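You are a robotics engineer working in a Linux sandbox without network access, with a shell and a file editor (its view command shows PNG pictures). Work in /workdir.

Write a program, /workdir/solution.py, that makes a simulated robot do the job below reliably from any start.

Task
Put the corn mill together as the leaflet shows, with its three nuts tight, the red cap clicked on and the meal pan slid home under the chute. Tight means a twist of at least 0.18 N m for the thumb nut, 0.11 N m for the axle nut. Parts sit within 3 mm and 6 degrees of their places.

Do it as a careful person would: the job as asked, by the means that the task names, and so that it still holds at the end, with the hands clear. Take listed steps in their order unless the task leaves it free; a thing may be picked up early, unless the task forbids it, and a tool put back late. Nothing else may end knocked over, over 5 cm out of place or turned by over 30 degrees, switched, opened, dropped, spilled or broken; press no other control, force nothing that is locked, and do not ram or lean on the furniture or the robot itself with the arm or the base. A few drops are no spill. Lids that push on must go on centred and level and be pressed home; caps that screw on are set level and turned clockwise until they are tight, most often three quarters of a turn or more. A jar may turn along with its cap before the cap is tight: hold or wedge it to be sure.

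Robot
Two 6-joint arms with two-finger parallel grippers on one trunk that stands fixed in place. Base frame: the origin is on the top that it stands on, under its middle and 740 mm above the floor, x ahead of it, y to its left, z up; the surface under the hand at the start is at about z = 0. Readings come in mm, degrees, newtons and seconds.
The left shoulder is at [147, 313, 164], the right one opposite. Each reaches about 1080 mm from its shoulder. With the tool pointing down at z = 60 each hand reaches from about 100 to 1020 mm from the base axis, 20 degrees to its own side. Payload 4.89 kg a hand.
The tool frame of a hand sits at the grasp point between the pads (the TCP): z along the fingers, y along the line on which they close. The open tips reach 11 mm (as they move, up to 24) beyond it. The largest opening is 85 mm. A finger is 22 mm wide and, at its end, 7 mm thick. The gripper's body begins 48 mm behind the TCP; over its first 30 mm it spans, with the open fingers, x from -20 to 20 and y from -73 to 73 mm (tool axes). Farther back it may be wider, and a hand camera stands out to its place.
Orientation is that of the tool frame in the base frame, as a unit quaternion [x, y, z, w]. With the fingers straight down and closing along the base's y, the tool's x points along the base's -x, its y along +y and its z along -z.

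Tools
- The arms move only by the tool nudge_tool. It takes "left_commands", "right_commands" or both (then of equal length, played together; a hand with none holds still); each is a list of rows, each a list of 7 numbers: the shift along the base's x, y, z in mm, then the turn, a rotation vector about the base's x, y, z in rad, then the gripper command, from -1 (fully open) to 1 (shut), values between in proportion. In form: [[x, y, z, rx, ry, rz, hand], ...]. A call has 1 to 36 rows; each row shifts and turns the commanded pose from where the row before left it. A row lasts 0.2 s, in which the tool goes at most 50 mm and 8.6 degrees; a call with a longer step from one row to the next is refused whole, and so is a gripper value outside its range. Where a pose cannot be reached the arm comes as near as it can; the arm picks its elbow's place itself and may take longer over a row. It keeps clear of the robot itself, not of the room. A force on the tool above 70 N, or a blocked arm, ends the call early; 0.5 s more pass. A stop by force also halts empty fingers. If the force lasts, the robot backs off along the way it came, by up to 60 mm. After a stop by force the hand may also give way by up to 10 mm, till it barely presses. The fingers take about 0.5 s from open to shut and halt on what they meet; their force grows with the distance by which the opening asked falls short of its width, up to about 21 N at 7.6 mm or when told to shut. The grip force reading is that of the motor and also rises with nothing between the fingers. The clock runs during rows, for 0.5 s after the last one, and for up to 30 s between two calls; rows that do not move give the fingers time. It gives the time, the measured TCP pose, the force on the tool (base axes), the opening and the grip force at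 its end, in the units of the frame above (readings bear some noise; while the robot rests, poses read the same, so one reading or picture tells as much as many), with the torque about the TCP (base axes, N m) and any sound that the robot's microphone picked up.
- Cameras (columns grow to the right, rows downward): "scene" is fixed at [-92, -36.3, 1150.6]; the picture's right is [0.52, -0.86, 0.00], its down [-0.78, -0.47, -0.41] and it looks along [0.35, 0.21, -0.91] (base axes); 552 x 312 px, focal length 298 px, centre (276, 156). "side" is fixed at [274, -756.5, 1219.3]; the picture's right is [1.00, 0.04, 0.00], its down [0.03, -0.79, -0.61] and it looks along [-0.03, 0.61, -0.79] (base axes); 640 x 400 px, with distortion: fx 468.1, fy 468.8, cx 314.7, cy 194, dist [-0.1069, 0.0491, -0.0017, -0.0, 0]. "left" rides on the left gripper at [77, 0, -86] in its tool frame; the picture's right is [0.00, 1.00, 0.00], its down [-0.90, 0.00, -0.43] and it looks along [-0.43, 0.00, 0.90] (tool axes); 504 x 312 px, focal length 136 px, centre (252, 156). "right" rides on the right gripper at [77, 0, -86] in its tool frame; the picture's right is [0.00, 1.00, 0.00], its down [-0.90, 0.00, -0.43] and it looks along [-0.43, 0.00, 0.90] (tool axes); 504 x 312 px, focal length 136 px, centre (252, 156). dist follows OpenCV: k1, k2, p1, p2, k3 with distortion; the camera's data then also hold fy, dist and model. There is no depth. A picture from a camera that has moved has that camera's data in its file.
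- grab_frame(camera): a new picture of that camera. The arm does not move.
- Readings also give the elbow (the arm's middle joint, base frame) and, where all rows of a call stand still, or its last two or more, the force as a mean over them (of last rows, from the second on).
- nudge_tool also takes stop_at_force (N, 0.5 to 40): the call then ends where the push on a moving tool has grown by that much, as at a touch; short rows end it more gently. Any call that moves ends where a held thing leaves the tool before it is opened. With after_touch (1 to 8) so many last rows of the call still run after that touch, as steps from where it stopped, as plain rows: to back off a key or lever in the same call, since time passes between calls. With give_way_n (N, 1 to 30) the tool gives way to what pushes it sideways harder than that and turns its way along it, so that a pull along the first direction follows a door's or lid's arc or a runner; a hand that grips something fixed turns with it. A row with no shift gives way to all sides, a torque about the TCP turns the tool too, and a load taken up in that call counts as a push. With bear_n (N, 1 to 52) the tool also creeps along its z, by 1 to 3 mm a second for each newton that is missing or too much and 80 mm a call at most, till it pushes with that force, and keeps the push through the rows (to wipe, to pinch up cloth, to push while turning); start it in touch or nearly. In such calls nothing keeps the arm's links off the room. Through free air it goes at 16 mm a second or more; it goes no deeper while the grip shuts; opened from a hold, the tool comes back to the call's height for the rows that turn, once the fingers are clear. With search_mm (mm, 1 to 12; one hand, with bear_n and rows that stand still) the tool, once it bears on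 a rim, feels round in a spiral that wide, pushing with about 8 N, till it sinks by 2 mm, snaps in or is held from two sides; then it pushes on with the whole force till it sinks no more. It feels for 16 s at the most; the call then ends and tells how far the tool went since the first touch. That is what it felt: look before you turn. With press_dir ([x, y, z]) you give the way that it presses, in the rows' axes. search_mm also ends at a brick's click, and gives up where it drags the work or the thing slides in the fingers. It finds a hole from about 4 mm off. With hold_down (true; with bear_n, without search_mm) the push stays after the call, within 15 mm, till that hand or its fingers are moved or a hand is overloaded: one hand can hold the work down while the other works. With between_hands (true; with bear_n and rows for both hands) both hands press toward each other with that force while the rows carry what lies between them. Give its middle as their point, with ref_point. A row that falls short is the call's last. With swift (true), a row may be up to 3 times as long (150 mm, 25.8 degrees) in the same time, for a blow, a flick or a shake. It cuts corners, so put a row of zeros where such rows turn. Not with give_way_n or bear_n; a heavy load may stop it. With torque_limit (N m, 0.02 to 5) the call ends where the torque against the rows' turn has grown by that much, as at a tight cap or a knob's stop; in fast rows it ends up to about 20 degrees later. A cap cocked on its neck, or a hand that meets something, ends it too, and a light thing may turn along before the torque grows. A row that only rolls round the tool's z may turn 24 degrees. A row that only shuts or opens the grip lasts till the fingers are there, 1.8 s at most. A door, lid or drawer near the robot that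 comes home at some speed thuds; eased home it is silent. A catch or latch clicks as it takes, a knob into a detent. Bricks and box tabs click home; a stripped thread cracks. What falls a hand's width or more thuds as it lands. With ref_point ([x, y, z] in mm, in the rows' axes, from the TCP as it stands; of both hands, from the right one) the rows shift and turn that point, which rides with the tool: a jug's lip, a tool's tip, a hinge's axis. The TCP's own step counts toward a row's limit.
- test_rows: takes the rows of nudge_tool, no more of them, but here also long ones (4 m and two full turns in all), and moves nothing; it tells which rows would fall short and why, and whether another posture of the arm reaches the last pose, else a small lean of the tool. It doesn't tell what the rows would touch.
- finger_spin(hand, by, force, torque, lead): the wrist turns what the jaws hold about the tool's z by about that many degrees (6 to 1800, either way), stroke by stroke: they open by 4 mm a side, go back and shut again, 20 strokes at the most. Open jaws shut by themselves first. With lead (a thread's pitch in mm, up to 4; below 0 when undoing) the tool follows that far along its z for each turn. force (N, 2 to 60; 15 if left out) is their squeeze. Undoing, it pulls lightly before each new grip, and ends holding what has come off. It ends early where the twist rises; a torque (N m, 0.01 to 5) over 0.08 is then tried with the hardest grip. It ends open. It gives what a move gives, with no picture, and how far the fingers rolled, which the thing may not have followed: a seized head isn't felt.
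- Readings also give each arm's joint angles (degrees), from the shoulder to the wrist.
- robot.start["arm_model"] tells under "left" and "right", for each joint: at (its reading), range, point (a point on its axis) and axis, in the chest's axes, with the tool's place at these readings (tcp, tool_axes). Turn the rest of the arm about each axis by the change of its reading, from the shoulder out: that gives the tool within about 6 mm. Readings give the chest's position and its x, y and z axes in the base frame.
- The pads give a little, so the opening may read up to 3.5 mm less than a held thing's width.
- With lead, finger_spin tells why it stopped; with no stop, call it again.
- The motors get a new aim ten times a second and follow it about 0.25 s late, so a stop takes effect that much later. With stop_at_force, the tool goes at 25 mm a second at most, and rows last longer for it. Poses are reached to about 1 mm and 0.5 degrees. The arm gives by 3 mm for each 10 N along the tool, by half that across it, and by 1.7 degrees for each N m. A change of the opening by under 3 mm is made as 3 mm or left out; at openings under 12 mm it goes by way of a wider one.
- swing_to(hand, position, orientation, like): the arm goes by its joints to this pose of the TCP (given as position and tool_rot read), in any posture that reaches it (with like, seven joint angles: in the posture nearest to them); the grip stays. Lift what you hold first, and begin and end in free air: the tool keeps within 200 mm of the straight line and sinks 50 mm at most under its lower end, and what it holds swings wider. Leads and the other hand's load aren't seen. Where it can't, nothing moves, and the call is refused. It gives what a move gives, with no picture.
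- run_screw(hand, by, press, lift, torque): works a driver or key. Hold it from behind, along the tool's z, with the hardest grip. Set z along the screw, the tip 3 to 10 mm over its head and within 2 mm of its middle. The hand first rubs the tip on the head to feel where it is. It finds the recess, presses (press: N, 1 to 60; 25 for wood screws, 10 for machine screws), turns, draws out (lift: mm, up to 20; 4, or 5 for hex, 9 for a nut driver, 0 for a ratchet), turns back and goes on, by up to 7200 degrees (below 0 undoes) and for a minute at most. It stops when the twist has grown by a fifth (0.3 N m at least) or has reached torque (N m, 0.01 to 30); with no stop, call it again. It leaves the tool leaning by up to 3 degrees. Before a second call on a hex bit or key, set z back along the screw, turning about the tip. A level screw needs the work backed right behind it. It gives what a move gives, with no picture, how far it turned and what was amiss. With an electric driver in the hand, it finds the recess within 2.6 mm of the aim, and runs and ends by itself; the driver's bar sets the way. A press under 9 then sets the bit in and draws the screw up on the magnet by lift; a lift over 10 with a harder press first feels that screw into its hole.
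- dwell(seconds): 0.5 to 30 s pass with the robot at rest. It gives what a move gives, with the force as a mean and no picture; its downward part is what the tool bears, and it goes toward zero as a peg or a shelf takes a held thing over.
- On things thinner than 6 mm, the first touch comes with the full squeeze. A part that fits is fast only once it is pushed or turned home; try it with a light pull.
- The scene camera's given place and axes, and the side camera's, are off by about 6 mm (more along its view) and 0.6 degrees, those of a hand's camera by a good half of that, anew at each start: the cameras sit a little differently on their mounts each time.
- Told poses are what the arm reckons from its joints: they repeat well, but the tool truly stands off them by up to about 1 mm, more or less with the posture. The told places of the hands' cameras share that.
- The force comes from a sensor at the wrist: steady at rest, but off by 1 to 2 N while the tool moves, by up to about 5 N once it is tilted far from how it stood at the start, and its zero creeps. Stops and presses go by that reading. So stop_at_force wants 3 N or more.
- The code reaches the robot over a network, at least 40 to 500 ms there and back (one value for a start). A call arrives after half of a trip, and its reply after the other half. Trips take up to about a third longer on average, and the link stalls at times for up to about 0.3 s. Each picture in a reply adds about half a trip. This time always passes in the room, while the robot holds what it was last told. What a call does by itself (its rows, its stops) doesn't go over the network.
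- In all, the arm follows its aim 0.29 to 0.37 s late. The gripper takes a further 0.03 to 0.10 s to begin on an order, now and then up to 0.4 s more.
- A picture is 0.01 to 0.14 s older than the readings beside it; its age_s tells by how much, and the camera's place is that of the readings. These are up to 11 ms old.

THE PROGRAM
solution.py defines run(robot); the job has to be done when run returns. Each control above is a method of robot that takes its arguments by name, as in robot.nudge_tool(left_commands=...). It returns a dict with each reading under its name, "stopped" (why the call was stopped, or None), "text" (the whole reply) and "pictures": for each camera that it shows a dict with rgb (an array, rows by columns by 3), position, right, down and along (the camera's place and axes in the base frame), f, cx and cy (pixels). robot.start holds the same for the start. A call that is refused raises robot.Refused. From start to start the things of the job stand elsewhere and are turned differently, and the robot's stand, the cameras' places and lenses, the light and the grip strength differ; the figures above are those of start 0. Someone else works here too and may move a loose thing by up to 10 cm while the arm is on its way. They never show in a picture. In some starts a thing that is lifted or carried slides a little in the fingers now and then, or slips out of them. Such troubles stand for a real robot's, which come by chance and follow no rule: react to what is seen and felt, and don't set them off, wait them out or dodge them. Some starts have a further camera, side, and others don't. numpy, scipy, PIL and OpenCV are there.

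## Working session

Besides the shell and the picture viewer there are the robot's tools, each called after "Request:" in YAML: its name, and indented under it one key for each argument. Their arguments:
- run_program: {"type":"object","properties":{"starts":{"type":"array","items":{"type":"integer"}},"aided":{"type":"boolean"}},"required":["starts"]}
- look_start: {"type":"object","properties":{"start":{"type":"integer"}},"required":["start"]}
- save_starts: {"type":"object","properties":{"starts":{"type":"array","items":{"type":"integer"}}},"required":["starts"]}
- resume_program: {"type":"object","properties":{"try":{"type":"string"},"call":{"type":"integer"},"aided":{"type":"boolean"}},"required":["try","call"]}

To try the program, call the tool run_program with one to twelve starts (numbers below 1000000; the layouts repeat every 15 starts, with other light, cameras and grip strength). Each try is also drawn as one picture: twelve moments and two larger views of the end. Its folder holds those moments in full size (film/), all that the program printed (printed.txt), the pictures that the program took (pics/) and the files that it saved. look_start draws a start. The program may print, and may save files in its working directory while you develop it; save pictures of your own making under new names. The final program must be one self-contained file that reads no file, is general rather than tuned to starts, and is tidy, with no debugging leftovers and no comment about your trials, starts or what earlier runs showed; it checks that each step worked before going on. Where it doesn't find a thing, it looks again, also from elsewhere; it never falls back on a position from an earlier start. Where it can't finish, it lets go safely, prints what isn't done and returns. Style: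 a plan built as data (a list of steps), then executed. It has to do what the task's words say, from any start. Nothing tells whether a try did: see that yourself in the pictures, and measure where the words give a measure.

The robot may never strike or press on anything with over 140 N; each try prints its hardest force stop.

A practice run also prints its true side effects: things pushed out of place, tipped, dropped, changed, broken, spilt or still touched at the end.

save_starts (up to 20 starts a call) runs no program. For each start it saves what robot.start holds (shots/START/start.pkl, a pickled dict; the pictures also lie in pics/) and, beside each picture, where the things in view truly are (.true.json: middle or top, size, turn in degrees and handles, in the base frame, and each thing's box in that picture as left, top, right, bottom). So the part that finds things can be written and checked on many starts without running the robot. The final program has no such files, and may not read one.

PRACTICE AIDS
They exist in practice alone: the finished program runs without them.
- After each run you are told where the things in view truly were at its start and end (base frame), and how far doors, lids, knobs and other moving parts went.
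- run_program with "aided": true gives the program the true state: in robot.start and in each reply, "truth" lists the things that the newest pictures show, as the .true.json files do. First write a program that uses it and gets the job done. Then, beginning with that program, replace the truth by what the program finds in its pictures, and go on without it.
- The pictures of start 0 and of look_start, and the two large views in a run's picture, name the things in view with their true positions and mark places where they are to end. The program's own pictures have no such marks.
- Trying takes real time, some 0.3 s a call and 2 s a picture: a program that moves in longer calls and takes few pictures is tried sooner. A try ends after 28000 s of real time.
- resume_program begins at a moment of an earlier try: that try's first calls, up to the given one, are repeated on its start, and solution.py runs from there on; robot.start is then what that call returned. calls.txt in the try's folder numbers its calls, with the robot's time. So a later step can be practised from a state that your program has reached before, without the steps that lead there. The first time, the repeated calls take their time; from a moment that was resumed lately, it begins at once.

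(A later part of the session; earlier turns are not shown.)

```bash
cd /workdir && cat src/10_geometry.py src/20_parts.py src/40_robot.py
```

```text
"""Puts the corn mill together in the order of its leaflet.

The hand cameras are calibrated on the mill's fixed body. Every part is then looked for,
measured from close by, gripped, measured again in the fingers and fitted by feel, and each
step is checked before the next begins. Lengths are in mm, angles in degrees, poses are
4 x 4 matrices in the robot's base frame.
"""
import itertools
from dataclasses import dataclass, field, replace

import cv2
import numpy as np
from scipy.spatial.transform import Rotation


class Setback(Exception):
    """A step went wrong in a way that another attempt may put right."""


class Stuck(Exception):
    """The job cannot go on."""


# ---------------------------------------------------------------- geometry

UP = np.array([0.0, 0.0, 1.0])


def pose(at=(0, 0, 0), yaw=0.0, pitch=0.0):
    """The frame at a point, turned about z and then about its own y."""
    (cy, cp), (sy, sp) = np.cos(np.radians([yaw, pitch])), np.sin(np.radians([yaw, pitch]))
    return np.array([[cy * cp, -sy, cy * sp, at[0]], [sy * cp, cy, sy * sp, at[1]],
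                     [-sp, 0, cp, at[2]], [0, 0, 0, 1.0]])


def small_pose(six):
    """The frame given by a shift and a rotation vector in degrees."""
    frame = pose(six[:3])
    frame[:3, :3] = cv2.Rodrigues(np.radians(np.array(six[3:6], float)))[0]
    return frame


def inverse(frame):
    return np.linalg.inv(frame)


def carry(frame, points):
    return np.asarray(points, float) @ frame[:3, :3].T + frame[:3, 3]


def shifted(frame, by):
    return pose(by) @ frame


def raised(frame, by):
    return shifted(frame, (0, 0, by))


def yaw_of(frame):
    return np.degrees(np.arctan2(-frame[0, 1], frame[1, 1]))


def lean_of(frame):
    """The angle between the frame's z and straight up."""
    return np.degrees(np.arccos(np.clip(frame[2, 2], -1, 1)))


def wrap(angle, period=360.0):
    return (angle + period / 2) % period - period / 2


def length(vectors):
    return np.sqrt((np.asarray(vectors) ** 2).sum(-1))


def unit(vectors):
    return vectors / np.maximum(length(vectors), 1e-9)[..., None]


def gap(a, b):
    """The level distance between two frames."""
    return float(length(a[:2, 3] - b[:2, 3]))


def turn_between(a, b):
    """The rotation vector (rad, base axes) that takes frame a to frame b."""
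    return Rotation.from_matrix(b[:3, :3] @ a[:3, :3].T).as_rotvec()


def line(a, b, step, turn=8.0):
    """Evenly spaced poses after a, up to and including b."""
    shift, spin = b[:3, 3] - a[:3, 3], turn_between(a, b)
    count = int(np.ceil(max(length(shift) / step, np.degrees(length(spin)) / turn, 1)))
    share = np.arange(1, count + 1)[:, None] / count
    frames = np.tile(np.eye(4), (count, 1, 1))
    frames[:, :3, :3] = Rotation.from_rotvec(share * spin).as_matrix() @ a[:3, :3]
    frames[:, :3, 3] = a[:3, 3] + share * shift
    return frames


def drum(radius, z0, z1, at=(0, 0), top=None, wall=np.inf):
    """An upright cylinder, cone or tube, in the form that depth_off takes."""
    return (*at, 0, 0, radius, radius if top is None else top, z0, z1, wall)


def block(x0, x1, y0, y1, z0, z1):
    """An upright box, in the form that depth_off takes."""
    return ((x0 + x1) / 2, (y0 + y1) / 2, abs(x1 - x0) / 2, abs(y1 - y0) / 2, 0, 0, z0, z1, np.inf)


def depth_off(solids, points):
    """The signed distance of points from the nearest of the solids."""
    x, y, half_x, half_y, r0, r1, z0, z1, wall = np.array(solids, float).T
    px, py, pz = (points[..., k, None] for k in range(3))
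    dx, dy = abs(px - x) - half_x, abs(py - y) - half_y
    radius = r0 + (r1 - r0) * np.clip((pz - z0) / (z1 - z0), 0, 1)
    side = np.hypot(np.maximum(dx, 0), np.maximum(dy, 0)) + np.minimum(np.maximum(dx, dy), 0) - radius
    side, end = np.maximum(side, -side - wall), np.maximum(z0 - pz, pz - z1)
    return (np.hypot(np.maximum(side, 0), np.maximum(end, 0)) + np.minimum(np.maximum(side, end), 0)).min(-1)


def off_segment(points, a, b):
    along = b - a
    share = np.clip(((points - a) * along).sum(-1) / (along * along).sum(-1), 0, 1)
    return length(points - a - share[..., None] * along)


# ---------------------------------------------------------------- how things look

# Weights on red, green and blue (with the wood at 1, 1, 1) under which a colour stands out by about 1.
TINTS = np.array([[-2.2, 3.05, -0.85], [1.85, -2.6, 0.75], [0, 1.8, -1.8], [0, -2.4, 2.4],
                  [-0.65, -0.65, -0.65], [0.65, 0.65, 0.65]], np.float32)
GREEN, RED, YELLOW, PALE, DARK, LIGHT = range(6)
FAR_SIDE, ALL_ROUND, NEAR_SIDE = -1, 0, 1


def edge_rows(points, normals, z, tint, shows):
    """Level edge points as rows (x, y, z, normal x, normal y, tint, side on which the edge shows)."""
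    ones = np.ones((len(points), 1))
    return np.hstack([points, z * ones, normals * ones, tint * ones, shows * ones])


def circle(radius, z, tint, shows=FAR_SIDE, at=(0, 0), arc=(0, 360)):
    """A round edge; a negative radius makes it the rim of a hole."""
    count = int(np.clip(abs(radius) * np.radians(arc[1] - arc[0]) / 2.5, 16, 60))
    angles = np.radians(np.linspace(*arc, 2 * count + 1)[1::2])
    normals = np.stack([np.cos(angles), np.sin(angles)], -1)
    return edge_rows(at + abs(radius) * normals, np.sign(radius) * normals, z, tint, shows)


def sides(corners, z, tint, shows=FAR_SIDE, trim=2.0):
    """The straight edges between corners, with the face on their left."""
    rows = []
    for a, b in zip(np.array(corners, float), np.array(corners[1:], float)):
        along, count = unit(b - a), int(np.clip(length(b - a) / 3, 7, 40))
        rows.append(edge_rows(np.linspace(a + trim * along, b - trim * along, count), (along[1], -along[0]), z, tint, shows))
    return np.vstack(rows)


def oblong(x0, x1, y0, y1):
    return [(x0, y0), (x1, y0), (x1, y1), (x0, y1), (x0, y0)]


def round_hole(radius, z, at=(0, 0)):
    return circle(-radius, z, LIGHT, ALL_ROUND, at)


def square_hole(z, half=8.0):
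    return sides(oblong(-half, half, -half, half)[::-1], z, LIGHT, ALL_ROUND)


def band(x0, x1, half, z, tint):
    """The two long edges of a bar that lies along x."""
    return np.vstack([sides(ends, z, tint, ALL_ROUND, trim=1.5) for ends in ([(x0, -half), (x1, -half)], [(x1, half), (x0, half)])])


def ears(start, z, tint):
    return np.vstack([sides(way * np.array([(start, -14), (102, -14), (102, 14), (start, 14)]), z, tint) for way in (1, -1)])


# ---------------------------------------------------------------- the mill and its parts

@dataclass
class Hold:
    """How a part is gripped: its width there, the height of the finger tips, and the choices of (x, yaw) on it."""
    width: float
    low: float
    spots: tuple = tuple((0, yaw) for yaw in range(0, 360, 15))


@dataclass(eq=False)
class Kind:
    """A sort of thing. Its origin lies at its foot; it looks the same every period degrees, 0 if it is round.

    A part that has fallen over is a kind of its own: it becomes another, whose pose in it is given, by a quarter turn.
    """
    name: str
    period: float
    hold: Hold
    solids: list
    edges: list
    count: int = 1
    becomes: "Kind" = None
    turn: np.ndarray = None

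    def __post_init__(self):
        self.edges, self.part = np.vstack(self.edges), self.becomes.part if self.becomes else self
        x, y, half_x, half_y, r0, r1, _, z1, _ = np.array(self.solids, float).T
        self.height = z1.max()
        self.radius = (np.hypot(abs(x) + half_x, abs(y) + half_y) + np.maximum(r0, r1)).max()
        self.extent = np.hypot(self.radius, self.height)
        grid = np.mgrid[-108:109:12, -48:49:12, 4:self.height:8].reshape(3, -1).T
        inside = grid[depth_off([(*solid[:-1], np.inf) for solid in self.solids], grid) < 1]
        self.balls = np.c_[inside, np.full(len(inside), 7.0)]


@dataclass(eq=False)
class Thing:
    """Something seen: how well it matched, and how far it may lie from where it was seen."""
    kind: Kind
    pose: np.ndarray
    match: float = 1.0
    doubt: float = 1.0


STUD_SPAN = 88.0
MILL = Kind("mill", 360, None,
            [block(-112, 55, -75, 75, 0, 10), drum(30, 10, 50), drum(46.5, 50, 63), drum(46.5, 63, 81, wall=7),
             block(-69, -40, -14, 14, 50, 69), drum(4, 63, 186), *(block(-14, 14, way * 42, way * 102, 64, 80) for way in (1, -1)),
             *(drum(3, 80, 116, (0, way * STUD_SPAN)) for way in (1, -1))],
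            [sides(oblong(-111.5, 54.5, -74.5, 74.5), 10, GREEN, trim=4),
             *(sides(way * np.array([(13.5, 50), (13.5, 101.3), (-13.5, 101.3), (-13.5, 50)]), 80, GREEN) for way in (1, -1)),
             circle(46.5, 81, GREEN, arc=(-65, 65)), circle(-39.7, 81, LIGHT, ALL_ROUND)])
LEAFLET = Kind("leaflet", 360, None,
               [block(15 * step, 193 - 6 * step, -211, 211, 29.5 * step, 29.5 * (step + 1)) for step in range(9)],
               [sides([(14, 210), (0, 210), (0, -210), (14, -210)], 0, PALE, ALL_ROUND)])
PAN = Kind("meal pan", 180, Hold(56, 14, ((-18, 0), (18, 180), (-12, 0), (12, 180), (0, 0), (0, 180))), [block(-33, 33, -28, 28, 0, 32)],
           [sides(oblong(-33, 33, -28, 28), 32, PALE, ALL_ROUND, trim=9)])
THRUST_RING = Kind("thrust ring", 0, Hold(28, 1.5), [drum(14, 0, 8)],
                   [circle(13.9, 7.5, YELLOW), round_hole(4.3, 8.3), circle(13.4, 0.7, YELLOW, NEAR_SIDE)])
SLEEVE = Kind("square drive sleeve", 90, Hold(16, 60, ((0, 0), (0, 90), (0, 180), (0, 270))),
              [drum(15, 0, 3), block(-8, 8, -8, 8, 0, 100)],
              [sides(oblong(-8, 8, -8, 8), 100, PALE, ALL_ROUND), round_hole(4.3, 100), circle(15.1, 3, PALE)])
CONE = Kind("cone burr", 90, Hold(52, 1.5), [drum(26, 0, 24, top=17)],
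            [circle(25.5, 1.5, DARK, ALL_ROUND), square_hole(24)])
WORM = Kind("feed worm", 90, Hold(35, 22), [drum(17.5, 0, 38)], [circle(18.1, 36.8, PALE), square_hole(38)])
BURR_RING = Kind("burr ring", 180, Hold(28, 1.5, ((-62, 0), (62, 180))),
                 [drum(47, 0, 12), block(-102, 102, -14, 14, 0, 12)],
                 [circle(47, 12, PALE, arc=(22, 158)), circle(47, 12, PALE, arc=(202, 338)), ears(48, 12, PALE),
                  circle(-23, 12, PALE, ALL_ROUND), *(round_hole(3.7, 12, (way * STUD_SPAN, 0)) for way in (1, -1))])
HOPPER = Kind("corn hopper", 180, Hold(28, 0.8, ((-78, 0), (78, 180))),
              [drum(30, 0, 25, top=39), drum(39, 25, 55, top=50, wall=4), block(-102, 102, -14, 14, 0, 5)],
              [circle(49.7, 55, RED), ears(55, 5, RED),
               *(sides([(way * 102, -way * 14), (way * 102, way * 14)], 0.5, RED, NEAR_SIDE) for way in (1, -1))])
SPACER = Kind("stud spacer", 0, Hold(20, 1.5), [drum(10, 0, 8)],
              [circle(10, 7.5, DARK), round_hole(3.6, 8), circle(9.8, 0.7, DARK, NEAR_SIDE)], count=2)
THUMB_NUT = Kind("thumb nut", 0, Hold(28, 5), [drum(14, 0, 15)],
                 [circle(13.6, 14.3, YELLOW), round_hole(2.9, 15.2), circle(12.9, 6, YELLOW, NEAR_SIDE)], count=2)
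COLLAR = Kind("spacing collar", 90, Hold(32, 5), [drum(16, 0, 16)], [circle(16, 16, PALE), square_hole(16)])
PIN_SPAN = 100.0
CRANK = Kind("mill crank", 360, Hold(34, 6, ((0, 0), (0, 180))),
             [drum(17, 0, 20), drum(19, 0, 21, (-60, 0)), block(-60, 100, -8, 8, 0, 9), drum(12.5, 0, 9, (PIN_SPAN, 0)),
              drum(4.5, 9, 58.5, (PIN_SPAN, 0))],
             [circle(16.7, 20, GREEN, arc=(35, 145)), circle(16.7, 20, GREEN, arc=(215, 325)), square_hole(20),
              circle(18.5, 20.5, GREEN, at=(-60, 0), arc=(35, 325)), circle(12.5, 9, GREEN, at=(PIN_SPAN, 0), arc=(-130, 130)),
              sides([(22, -8), (88, -8)], 9, GREEN), sides([(88, 8), (22, 8)], 9, GREEN)])
AXLE_NUT = Kind("axle nut", 0, Hold(34, 5), [drum(17, 0, 20)], [circle(16.1, 19.4, DARK), circle(16.4, 1, DARK, NEAR_SIDE)])
GRIP = Kind("crank grip", 0, Hold(27, 20), [drum(13.5, 0, 40)], [round_hole(4.1, 40)])
CAP = Kind("grip cap", 0, Hold(18, 3), [drum(9, 0, 11), drum(7, 11, 14)], [circle(9, 11, RED), circle(8.5, 0.5, RED, NEAR_SIDE)])
PARTS = [HOPPER, BURR_RING, CRANK, PAN, CONE, WORM, COLLAR, SLEEVE, AXLE_NUT, THUMB_NUT, THRUST_RING, SPACER, CAP, GRIP]
FALLEN = [
    Kind("fallen sleeve", 360, Hold(16, 2.5, tuple((x, yaw) for x in (0, -20, 20) for yaw in (0, 180))),
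         [block(-50, 50, -8, 8, 0, 21), block(-50, -47, -13, 13, 0, 29)],
         [*(band(x, x + 32, 8, 18.4 - 0.07 * x, PALE) for x in (-46, -14, 18)), sides([(50, -8), (50, 8)], 16, PALE, ALL_ROUND),
          sides([(-48.7, 12), (-48.7, -12)], 27, PALE, ALL_ROUND, trim=0),
          *(sides([(-45.7, y), (-45.7, y + 4)], 24, PALE, ALL_ROUND, trim=0) for y in (-14, 10))],
         becomes=SLEEVE, turn=pose((-50, 0, 15), pitch=94))]
LOOKALIKE = {THRUST_RING: THUMB_NUT, THUMB_NUT: THRUST_RING, WORM: COLLAR, COLLAR: WORM}


# ---------------------------------------------------------------- driving an arm

ROWS_A_CALL = 36
FALLEN_SHORT = 8.0


class Arm:
    """One arm with its hand: what it reads and its basic moves."""

    def __init__(self, robot, side, readings):
        self.robot, self.side, self.readings = robot, side, readings
        self.opening, self.aim, self.load, self.heard_click = self.width, self.pose, None, False

    @property
    def pose(self):
        frame = pose(self.readings[f"{self.side}_position"])
        frame[:3, :3] = Rotation.from_quat(self.readings[f"{self.side}_tool_rot"]).as_matrix()
        return frame

    @property
    def joints(self):
        return np.array(self.readings[f"{self.side}_joint angles"], float)[[0, 1, 3, 4, 5, 6]]

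    @property
    def width(self):
        return self.readings[f"{self.side}_gripper_width"]

    @property
    def force(self):
        return np.array(self.readings[f"{self.side}_contact_force"], float)

    @property
    def twist(self):
        return self.readings[f"{self.side}_torque"][2]

    @property
    def roll_room(self):
        """How far the wrist can still turn clockwise and anticlockwise."""
        roll = SIDES[self.side] * self.joints[5]
        return JOINT_HIGH[5] + roll, JOINT_HIGH[5] - roll

    def call(self, control, **arguments):
        try:
            reply = getattr(self.robot, control)(**arguments)
        except self.robot.Refused as refusal:
            raise Setback(f"{control} was refused: {refusal}") from refusal
        self.readings.update(reply)
        self.heard_click |= any(sound in str(reply.get("heard")) for sound in ("snap", "click"))
        return reply

    def commands(self, start, poses):
        hand = float(np.clip(1 - 2 * self.opening / FULL_OPENING, -1, 1))
        rows = [[*(b[:3, 3] - a[:3, 3]), *turn_between(a, b), hand] for a, b in zip([start, *poses], poses)]
        return np.array(rows).tolist()

    def can_follow(self, poses):
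        """Whether the robot itself finds all the poses in reach, from one to the next."""
        poses = list(poses)[::-1][::len(poses) // ROWS_A_CALL + 1][::-1]
        return "fall short" not in self.call("test_rows", **{f"{self.side}_commands": self.commands(self.aim, poses)})["text"]

    def follow(self, poses, **options):
        """Runs through the poses, a row each, and returns why it stopped early, if it did."""
        rows, stopped = self.commands(self.aim, poses), None
        while rows and not stopped:
            stopped = self.call("nudge_tool", **{f"{self.side}_commands": rows[:ROWS_A_CALL]}, **options)["stopped"]
            rows = rows[ROWS_A_CALL:]
        if not stopped and "bear_n" not in options and length(self.pose[:3, 3] - poses[-1][:3, 3]) > FALLEN_SHORT:
            stopped = "it fell short"
        self.aim = self.pose if stopped or "bear_n" in options else poses[-1]
        return stopped

    def move(self, goal, step=40.0, **options):
        return self.follow(line(self.aim, goal, step), **options)

    def stay(self, rows=1, **options):
        return self.follow([self.aim] * rows, **options)

    def open_to(self, opening):
        self.opening = opening
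        return self.stay()

    def align(self, goal, within=0.3):
        """Comes down on a pose from the same side each time, which takes up the play in the joints."""
        outward = unit((goal[:3, 3] - [60, 420 * SIDES[self.side], 0]) * [1, 1, 0])
        above = shifted(goal, 2 * np.cross(UP, outward) + 3 * UP)
        for _ in range(3):
            stopped = self.follow([*line(self.aim, above, 25), above, goal])
            self.aim = self.pose
            if stopped or gap(self.pose, goal) < within:
                break
        return stopped
```

```bash
cd /workdir && cat src/50_cell.py src/60_carry.py
```

```text
# ---------------------------------------------------------------- the work place

# Camera places (x, y on the arm's own side, z), with the hand's yaw and tilt, for looking over the table.
SURVEY = [(400, 130, 300, 0, 0), (170, 150, 300, 0, 10), (250, 350, 300, 0, 20), (430, 420, 300, 0, 0), (230, 580, 300, 0, 25)]
FURTHER = [(100, 620, 300, 60, 20), (400, 600, 300, 0, 0), (560, 330, 340, 180, 0), (330, 250, 280, 90, 0), (120, 220, 280, 0, 25),
           (200, 20, 300, 0, 10), (400, 0, 320, 180, 0)]
# Tool places (x, z) and yaws over the mill, for calibrating a camera.
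CALIBRATION = [(0, 215, 0), (0, 215, 90), (0, 215, 180), (0, 215, 270), (100, 140, 0), (-100, 140, 180)]
# The tool's distances, leans and yaws for looking at one place on the table.
ROUND = [(back, tilt, yaw) for back, tilt in ((165, 0), (250, 0), (230, 25), (230, -25)) for yaw in (0, 90, 180, 270)]
MOVED_BY, BOUNCED_BY = 150.0, 220.0


def camera_over(at, yaw, tilt):
    """The tool pose that puts the hand's camera at a point."""
    tool = pose(yaw=yaw, pitch=180 + tilt)
    return shifted(tool, np.array(at) - carry(tool, CAMERA_AT))


@dataclass
class Load:
    """A part in the fingers, with its pose in the tool frame and the pose in which it stood."""
    kind: Kind
    pose: np.ndarray
    origin: np.ndarray

    @property
    def balls(self):
        return np.c_[carry(self.pose, self.kind.balls[:, :3]), self.kind.balls[:, 3]]


class Cell:
    """The robot and what it knows of the things round it."""

    def __init__(self, robot):
        self.robot, self.readings = robot, dict(robot.start)
        self.arms = {side: Arm(robot, side, self.readings) for side in SIDES}
        self.cameras = {side: Camera() for side in SIDES}
        self.mill = self.leaflet = None
        self.mill_for, self.loose, self.fitted, self.table_points, self.attempted, self.lost = {}, [], [], [], [], []

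    @property
    def fixed(self):
        return [thing for thing in (self.mill, self.leaflet, *self.fitted) if thing]

    @property
    def things(self):
        return self.fixed + self.loose

    @property
    def joints(self):
        return {side: arm.joints for side, arm in self.arms.items()}

    @property
    def unfitted(self):
        return [kind for kind in PARTS for _ in range(kind.count - sum(thing.kind is kind for thing in self.fitted))]

    def part(self, kind):
        return next(thing for thing in self.fitted if thing.kind is kind)

    def others(self, thing):
        return [other for other in self.things if other is not thing]

    def space(self, side, without=None):
        return Space(side, self.others(without), self.arms[OTHER[side]].joints)

    def view(self, side, picture):
        arm = self.arms[side]
        return View(picture, self.cameras[side], *robot_balls(side, arm.joints, self.arms[OTHER[side]].joints, arm.width))

    def look(self, side):
        return self.view(side, self.robot.grab_frame(camera=side)["pictures"][side])

    def path(self, side, goal):
        """A free path to a tool pose or to joint angles; None if there is none."""
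        arm = self.arms[side]
        joints = joints_for(side, goal)[0] if np.ndim(goal) == 2 else goal
        opening, load = (arm.width, arm.load.balls) if arm.load else (arm.opening, None)
        return self.space(side).route(arm.joints, joints, opening, load)

    def travel(self, side, path):
        arm = self.arms[side]
        if path is None:
            raise Setback(f"the {side} arm has no free path")
        stopped = len(path) and arm.follow([*path, path[-1]])
        if stopped:
            raise Setback(f"the {side} arm did not arrive: {stopped}")

    def go(self, side, goal):
        self.travel(side, self.path(side, goal))

    def retreat_for(self, side, park):
        """The posture that an arm has to be in for the other one to reach its park; None if none will do."""
        arm, other = self.arms[side], self.arms[OTHER[side]]
        for retreat in (arm.joints, *(parked(side, *place) for place in PARKS)):
            if (Space(other.side, self.things, retreat).route(other.joints, park, other.opening) is not None
                    and self.path(side, retreat) is not None):
                return retreat
        return None

    def make_way(self, side, park=None):
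        """Parks the other arm, so that this one can work."""
        park = parked(OTHER[side]) if park is None else park
        retreat = self.retreat_for(side, park)
        if retreat is None:
            raise Setback("the arms are in each other's way")
        self.go(side, retreat)
        self.go(OTHER[side], park)

    def has_paths(self, plan, shift):
        """Whether the arm can get to the part, and with it to its goal shifted by so much."""
        thing, side, opening = plan.thing, plan.side, open_width(plan.thing.kind)
        retreat, space = self.retreat_for(side, plan.park), Space(side, self.others(thing), plan.park)
        if retreat is None:
            return False
        over_part = joints_for(side, hover(space, thing.pose @ plan.grasp, opening))[0]
        over_goal = joints_for(side, shifted(plan.goal @ plan.grasp, shift))[0]
        load = Load(thing.kind, inverse(plan.grasp), thing.pose)
        return (Space(side, self.things, plan.park).route(retreat, over_part, opening) is not None
                and space.route(over_part, over_goal, thing.kind.hold.width, load.balls) is not None)

    def path_to_part(self, plan):
        """Gets both arms ready for a plan; returns the path to over its part, or None if the robot would not go down to it."""
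        side, arm, grasp = plan.side, self.arms[plan.side], plan.thing.pose @ plan.grasp
        self.make_way(side, plan.park)
        arm.open_to(open_width(plan.thing.kind))
        over = hover(self.space(side, plan.thing), grasp, arm.opening)
        path = self.path(side, over)
        return path if path is not None and arm.can_follow([*path, *line(over, grasp, 25)]) else None

    def choose(self, plans, shift):
        """Takes the hand over a part by the best plan, shunning those like ones that came to nothing; None if none works."""
        plans, blocked = [plan for plan in plans if sum(plan.likeness(other) == 1 for other in self.attempted) < 3], []
        for _ in range(min(len(plans), 16)):
            plan = max(plans, key=lambda plan: plan.worth - 3 * sum(map(plan.likeness, self.attempted))
                       - 8 * sum(plan.likeness(other) for other in blocked if np.allclose(other.park, plan.park)))
            path = self.path_to_part(plan) if self.has_paths(plan, shift) else None
            if path is not None:
                self.attempted.append(plan)
                self.travel(plan.side, path)
                return plan
            blocked.append(plan)
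            plans = [other for other in plans if other is not plan]
        return None

    def look_from(self, side, tools, count=np.inf):
        """Views from those of the tool poses that can be reached, up to a count."""
        views = []
        for tool in tools:
            if len(views) < count and self.space(side).room_at(tool, self.arms[side].opening)[0] > 8:
                try:
                    self.go(side, tool)
                    views.append(self.look(side))
                except Setback:
                    continue
        return views

    def look_over(self, side, places):
        sign = SIDES[side]
        return self.look_from(side, [camera_over((x, y * sign, z), yaw * sign, tilt) for x, y, z, yaw, tilt in places])

    def find_mill(self):
        """Finds the mill and the leaflet that stands behind it."""
        views = [self.view(side, self.robot.start["pictures"][side]) for side in SIDES]
        for side, y in (("left", 0), ("left", 250), ("right", 250), (None, None)):
            table = Map(views, 4.0)
            mill = table.candidates(MILL, 1)[0]
            leaflets = [found for found in table.candidates(LEAFLET, 8) if gap(found.pose, mill.pose) < 400]
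            if mill.match > (0.33 if side else 0.2) and leaflets and leaflets[0].match > 0.5:
                self.mill, self.leaflet = replace(mill, doubt=8), replace(leaflets[0], doubt=10)
                return
            if side:
                self.make_way(side)
                views += self.look_over(side, [(330, y, 470, 0, 0)])
        raise Stuck("the mill and its leaflet were not found")

    def calibrate(self, side):
        """Finds how the hand's camera sits and where the mill is for this arm; returns views of its side of the table."""
        self.make_way(side)
        tools = np.array([self.mill.pose @ pose((x, 0, z), yaw, 180) for x, z, yaw in CALIBRATION])
        near = self.look_from(side, tools[np.argsort(-np.nan_to_num(joints_for(side, tools)[:, 5]))])
        wide, camera, fits = self.look_over(side, SURVEY), self.cameras[side], []
        closer = Map(near, 3.0, area=around(self.mill.pose, 240)).candidates(MILL, 1)[0]
        for mill in (self.mill, closer, replace(closer, pose=closer.pose @ pose(yaw=180))):
            camera.correction = pose()
            for views, reach in ((near, 5), (near + wide[:2], 2)):
                mill = fit(mill, views, standing(MILL, rise=0.7), reach=reach, camera=camera)
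            fits.append((mill, camera.correction))
        mill, camera.correction = max(fits, key=lambda found: found[0].match)
        if len(near) < 3 or mill.match < 0.4:
            raise Stuck(f"the {side} camera could not be calibrated on the mill")
        self.mill_for[side], self.mill = mill.pose, replace(mill, doubt=0)
        return near + wide

    def prepare(self):
        """Calibrates both cameras and finds everything."""
        self.find_mill()
        views = [view for side in SIDES for view in self.calibrate(side)]
        leaflet = fit(self.leaflet, best_views(self.leaflet, views, 5), standing(LEAFLET), reach=4)
        self.leaflet = replace(leaflet, doubt=3) if leaflet.match > 0.4 else self.leaflet
        self.survey(views)
        self.table_points = [thing.pose[:2, 3] for thing in self.things]

    def survey(self, views=()):
        """Finds the loose parts in the views, and looks from other places while any is missing."""
        views, fallen = list(views), not views
        rounds = [(side, places) for places in ((FURTHER,) if views else (SURVEY, FURTHER)) for side in SIDES]
        for side, places in [*rounds, (None, None)]:
            if len(views) > len(SURVEY):
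                self.loose = spot_parts(views, self.unfitted, self.fixed, fallen=fallen)
                if len(self.loose) == len(self.unfitted):
                    return
            if side:
                self.make_way(side)
                views += self.look_over(side, places)

    def search(self, side, kind, places):
        """Looks for a lost part, standing or fallen, round the places where it was."""
        places = np.array([place[:2, 3] for place in places])
        stops, views = np.linspace(places[0], places[-1], int(length(places[-1] - places[0]) / 150) + 1), []
        self.arms[side].open_to(FULL_OPENING)
        for stop in stops:
            tools = [pose((*stop, 0), yaw, 180 + tilt) @ pose((0, 0, -back)) for back, tilt, yaw in ROUND]
            views += self.look_from(side, tools, 4 if len(stops) < 3 else 2)
        area = np.array([places.min(0) - BOUNCED_BY, places.max(0) + BOUNCED_BY])
        self.loose += spot_parts(views, [kind.part], self.things, area, fallen=True) if views else []

    def review(self, side, view, target):
        """Follows the loose parts in a view to where they are now; says whether the target is still in its place."""
        in_place = False
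        for thing in sorted(self.loose, key=lambda thing: thing is not target):
            others = self.others(thing)
            if thing is not target and (gap(thing.pose, target.pose) > 220 or EdgeSight(view, thing, others).share < 0.9):
                continue
            seen = fit(thing, [view], standing(thing.kind), others)
            if seen.match > FOUND:
                in_place |= thing is target
            else:
                found = spot_parts([view], [thing.kind], others, around(thing.pose, MOVED_BY + thing.kind.radius))
                if not found and thing is target:
                    self.loose.remove(thing)
                    self.lost.append((side, thing.kind, [thing.pose]))
                    raise Setback(f"the {thing.kind.name} is no longer where it was")
                seen = found[0] if found else thing
            thing.pose = seen.pose
        return in_place


# ---------------------------------------------------------------- taking and setting down

TOUCH, TUG = 4.0, 14.0


def holds(arm):
    return arm.load is not None and arm.load.kind.hold.width - 4.5 < arm.width < arm.load.kind.hold.width + 3


def held_pose(arm):
    return arm.pose @ arm.load.pose


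def foot_of(arm):
    """The height of the held part's foot."""
    return held_pose(arm)[2, 3]


def tool_for(arm, part_pose):
    return part_pose @ inverse(arm.load.pose)


def come_down(arm, over, goal, gently):
    """Goes down the line from over to goal, feeling its way over the last stretch; returns whether it met something."""
    if arm.aim[2, 3] > goal[2, 3] + gently + 5 and arm.move(toward(goal, over, gently), 30):
        return True
    return bool(arm.move(goal, 5, stop_at_force=TOUCH + 1))


def pick(cell, plan):
    """Grips the part under the hand and lifts it."""
    side, thing, kind = plan.side, plan.thing, plan.thing.kind
    arm, views = cell.arms[side], [cell.look(side)]
    if not cell.review(side, views[0], thing):
        raise Setback(f"the {kind.name} has been moved")
    grasp, space = thing.pose @ plan.grasp, cell.space(side, thing)
    if room_over(space, grasp[None], arm.opening).max() < -2:
        raise Setback(f"something is in the way of the {kind.name}")
    over = hover(space, grasp, arm.opening)
    if come_down(arm, over, grasp, kind.height - kind.hold.low + 8):
        raise Setback(f"the fingers met something over the {kind.name}")
    views.append(cell.look(side))
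    seen = fit(thing, views, standing(kind, rise=0.5), cell.others(thing))
    if kind in LOOKALIKE:
        tell_apart(cell, thing, seen, views)
    if seen.match < FOUND or gap(seen.pose, thing.pose) > FINGER_ROOM / 2:
        raise Setback(f"the {kind.name} is not between the fingers")
    arm.open_to(0)
    held = squared_up(inverse(arm.pose) @ seen.pose, plan.grasp, kind)
    arm.load = Load(kind, held, arm.pose @ held)
    cell.loose.remove(thing)
    if not holds(arm):
        raise Setback(f"the {kind.name} was not gripped")
    eased = toward(grasp, over, 12)
    stopped = arm.follow([*line(grasp, eased, 6), *line(eased, over, 30)])
    if stopped or not holds(arm):
        raise Setback(f"the {kind.name} did not come up with the hand")
    check_hold(arm, cell.look(side))


def tell_apart(cell, thing, seen, views):
    """Swaps a part's name with its lookalike's if close views show that they were mixed up."""
    rival = fit(replace(thing, kind=LOOKALIKE[thing.kind]), views, standing(thing.kind, rise=0.5), cell.others(thing))
    twins = [other for other in cell.loose if other.kind is rival.kind]
    if twins and rival.match > seen.match:
        min(twins, key=lambda other: other.match).kind = thing.kind
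        thing.kind, thing.pose, thing.match = rival.kind, rival.pose, 1.0
        raise Setback(f"that is a {rival.kind.name}")


def squared_up(held, grasp, kind):
    """A part's pose in the tool frame once the closing pads have centred it, and turned it if it has flats."""
    if kind.hold.spots == Hold.spots:
        return shifted(held, (0, -held[1, 3], 0))
    held = inverse(grasp) @ pose((grasp @ held)[:3, 3])
    return shifted(held, (0, -carry(held, (grasp[0, 3], 0, 0))[1], 0))


def seen_in_fingers(arm, view, slide, freedom):
    """The held part fitted in a view, beginning that far down the fingers, and how far down it then lies."""
    kind, held = arm.load.kind, held_pose(arm)
    pads = arm.pose @ pose((0, 0, tip_reach(kind.hold.width) - 4))
    swing = 3.0 if kind.radius > 40 else 0.5
    seen = fit(Thing(kind, shifted(held, slide * pads[:3, 2])), [view], (0.3, 0.2, freedom, 0, swing, 0.3), reach=5, pivot=pads)
    return seen, (inverse(pads) @ seen.pose @ inverse(held) @ pads)[2, 3]


def check_hold(arm, view):
    """Makes sure that the held part has not slid far down the fingers."""
    (near, _), *lower = (seen_in_fingers(arm, view, slide, 2.5) for slide in (0, 7, 14, 21))
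    far, slide = max(lower, key=lambda found: found[0].match)
    if slide > 5 and far.match > max(near.match + 0.1, FOUND):
        arm.load.pose = inverse(arm.pose) @ far.pose
        raise Setback(f"the {arm.load.kind.name} has slid down the fingers")


def measure_load(cell, side):
    """Looks at the held part, which may have slid or swung a little between the pads; returns the view."""
    arm, view = cell.arms[side], cell.look(side)
    check_hold(arm, view)
    (slid, slide), (in_place, _) = (seen_in_fingers(arm, view, 0, freedom) for freedom in (2.5, 0.1))
    if not holds(arm) or slid.match < 0.08:
        raise Setback(f"the {arm.load.kind.name} does not sit in the fingers as it did")
    arm.load.pose = inverse(arm.pose) @ (slid if slide > 2 else in_place).pose
    return view


def let_go(cell, side):
    """Opens the fingers and draws them straight up."""
    arm = cell.arms[side]
    kind, arm.load = arm.load.kind, None
    arm.open_to(max(kind.hold.width + 10, arm.width + 6))
    withdraw(cell, side)


def withdraw(cell, side):
    """Raises the hand clear of whatever stands under it; says whether it came up freely."""
    arm = cell.arms[side]
    arm.aim, options = arm.pose, {}
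    if gap(arm.aim, cell.mill.pose) < 130:
        top = max(thing.pose[2, 3] + thing.kind.height for thing in [cell.mill, *cell.fitted])
        foot = foot_of(arm) if arm.load else arm.aim[2, 3] - tip_reach(arm.width)
        goal, options = raised(arm.aim, max(top + 12 - foot, 0)), {"stop_at_force": TUG} if arm.load else {}
    else:
        goal = hover(cell.space(side), arm.aim, arm.width) if arm.aim[2, 3] < TRAVEL_HEIGHT - 30 else arm.aim
    eased = raised(arm.aim, 1)
    return goal[2, 3] < eased[2, 3] or not arm.follow([eased, *line(eased, goal, 25), goal], **options)


def set_down(cell, side, goal):
    """Stands the held part on the table, pressing a large one level if it has swung in the fingers."""
    arm = cell.arms[side]
    kind = arm.load.kind
    tool = tool_for(arm, goal)
    over = hover(cell.space(side), tool, open_width(kind))
    path = cell.path(side, over)
    cell.travel(side, cell.path(side, toward(tool, over, 70)) if path is None else path)
    if not come_down(arm, over, raised(tool, 8), 25):
        arm.move(raised(tool, -22), 2, stop_at_force=TOUCH)
    if kind.radius > 40 and foot_of(arm) > 5:
        arm.move(tool, 2, stop_at_force=TUG)
    if not holds(arm) or foot_of(arm) > 15:
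        raise Setback(f"the {kind.name} did not reach the table")
    let_go(cell, side)
    cell.loose.append(Thing(kind, goal))


def free_spots(cell, thing):
    """Poses on the table, between the things that stood on it, with the most room round the part first."""
    hull = cv2.convexHull(np.array(cell.table_points, np.float32))
    places = [(x, y, 0) for x in range(150, 500, 20) for y in range(-400, 401, 20)
              if cv2.pointPolygonTest(hull, (x, y), True) > 25]
    yaws = range(0, thing.kind.period, 45) if thing.kind.radius > 45 else [0]
    spots = np.array([pose(at, yaw) for at in places for yaw in yaws])
    ground = balls_at(spots, thing.kind.balls[thing.kind.balls[:, 2] < 5])[..., :3]
    room = depth_off(FEET, ground).min(1) - 60
    for other in cell.others(thing):
        room = np.minimum(room, depth_off(other.kind.solids, carry(inverse(other.pose), ground)).min(1))
    worth = np.minimum(room, 60) - length(spots[:, :2, 3] - thing.pose[:2, 3]) / 40
    chosen = []
    for spot in spots[room > 22][np.argsort(-worth[room > 22])]:
        if len(chosen) < 24 and all(gap(spot, other) > 45 or spot[:, 0] @ other[:, 0] < 0.1 for other in chosen):
            chosen.append(spot)
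    return chosen


def turns_of(kind, spot):
    """The ways round in which a part can stand at a spot."""
    return np.array([spot @ pose(yaw=yaw) for yaw in range(0, 360, kind.period if kind.radius > 45 else 30)])


def stage(cell, thing, suits=lambda moved: True):
    """Moves a part to a free spot that suits, with the hand leaning if need be; says whether it found a way."""
    spots = list(itertools.islice((spot for spot in free_spots(cell, thing) if suits(replace(thing, pose=spot))), 5))
    for tilt in TILTS if spots else ():
        goals = np.vstack([turns_of(thing.kind, spot) for spot in spots])
        plan = cell.choose(carries(thing, cell.things, cell.joints, goals, rises(70), tilt), 70 * UP)
        if plan:
            pick(cell, plan)
            set_down(cell, plan.side, plan.goal)
            return True
    return False


def upright_carries(cell, thing, things, tilt):
    """The ways to give a fallen part its quarter turn on the way to a free spot."""
    kind = thing.kind.becomes
    goals = [turns_of(kind, spot) @ inverse(thing.kind.turn) for spot in free_spots(cell, Thing(kind, thing.pose))[:4]]
    return carries(thing, things, cell.joints, np.vstack(goals), rises(70), tilt) if goals else []


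def stand_up(cell, thing):
    """Takes a fallen part with the hand leaning one way and sets it down leaning the other; says whether it found a way."""
    for tilt in RIGHTING_TILTS:
        plan = cell.choose(upright_carries(cell, thing, cell.things, tilt), 70 * UP)
        if plan:
            pick(cell, plan)
            arm, goal = cell.arms[plan.side], plan.goal @ thing.kind.turn
            arm.load = Load(thing.kind.becomes, arm.load.pose @ thing.kind.turn, goal)
            set_down(cell, plan.side, goal)
            return True
    return False


def hindrances(cell, part):
    """The loose things that stand in the way of the best grasps that a part would have without them."""
    kind, others = part.kind, [thing for thing in cell.loose if thing is not part]
    for tilt in TILTS:
        plans = carries(part, cell.fixed, cell.joints, part.pose[None], rises(70), tilt)
        blocking = [[thing for thing in others
                     if room_over(Space(plan.side, [thing], plan.park), (part.pose @ plan.grasp)[None], open_width(kind)).max() <= 0]
                    for plan in sorted(plans, key=lambda plan: -plan.worth)[:8]]
        if any(blocking):
            return list(dict.fromkeys(thing for things in sorted(blocking, key=len) for thing in things))
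    return []


def put_back(cell, side):
    """Stands the held part where it came from or, failing that, on a free spot."""
    arm = cell.arms[side]
    kind, origin = arm.load.kind, arm.load.origin
    goals = [pose((*origin[:2, 3], 0), yaw_of(origin))]
    for spot in free_spots(cell, Thing(kind, origin))[:6]:
        turns = turns_of(kind, spot)
        room = room_along(cell.space(side), tool_for(arm, turns), rises(70), open_width(kind))
        if room.max() > 3:
            goals.append(turns[room.argmax()])
    for goal in goals:
        try:
            return set_down(cell, side, goal)
        except Setback:
            if not holds(arm):
                raise
            withdraw(cell, side)
    raise Stuck(f"there is no room to put the {kind.name} down")


def clear_hands(cell):
    """Gets both hands empty and clear of the things."""
    for side, arm in cell.arms.items():
        if arm.load and not holds(arm):
            cell.lost.append((side, arm.load.kind, [arm.load.origin, held_pose(arm)]))
            let_go(cell, side)
        elif not withdraw(cell, side) and arm.load:
            name = arm.load.kind.name
            let_go(cell, side)
            raise Stuck(f"the {name} is jammed on the mill")
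        elif arm.load:
            put_back(cell, side)
```

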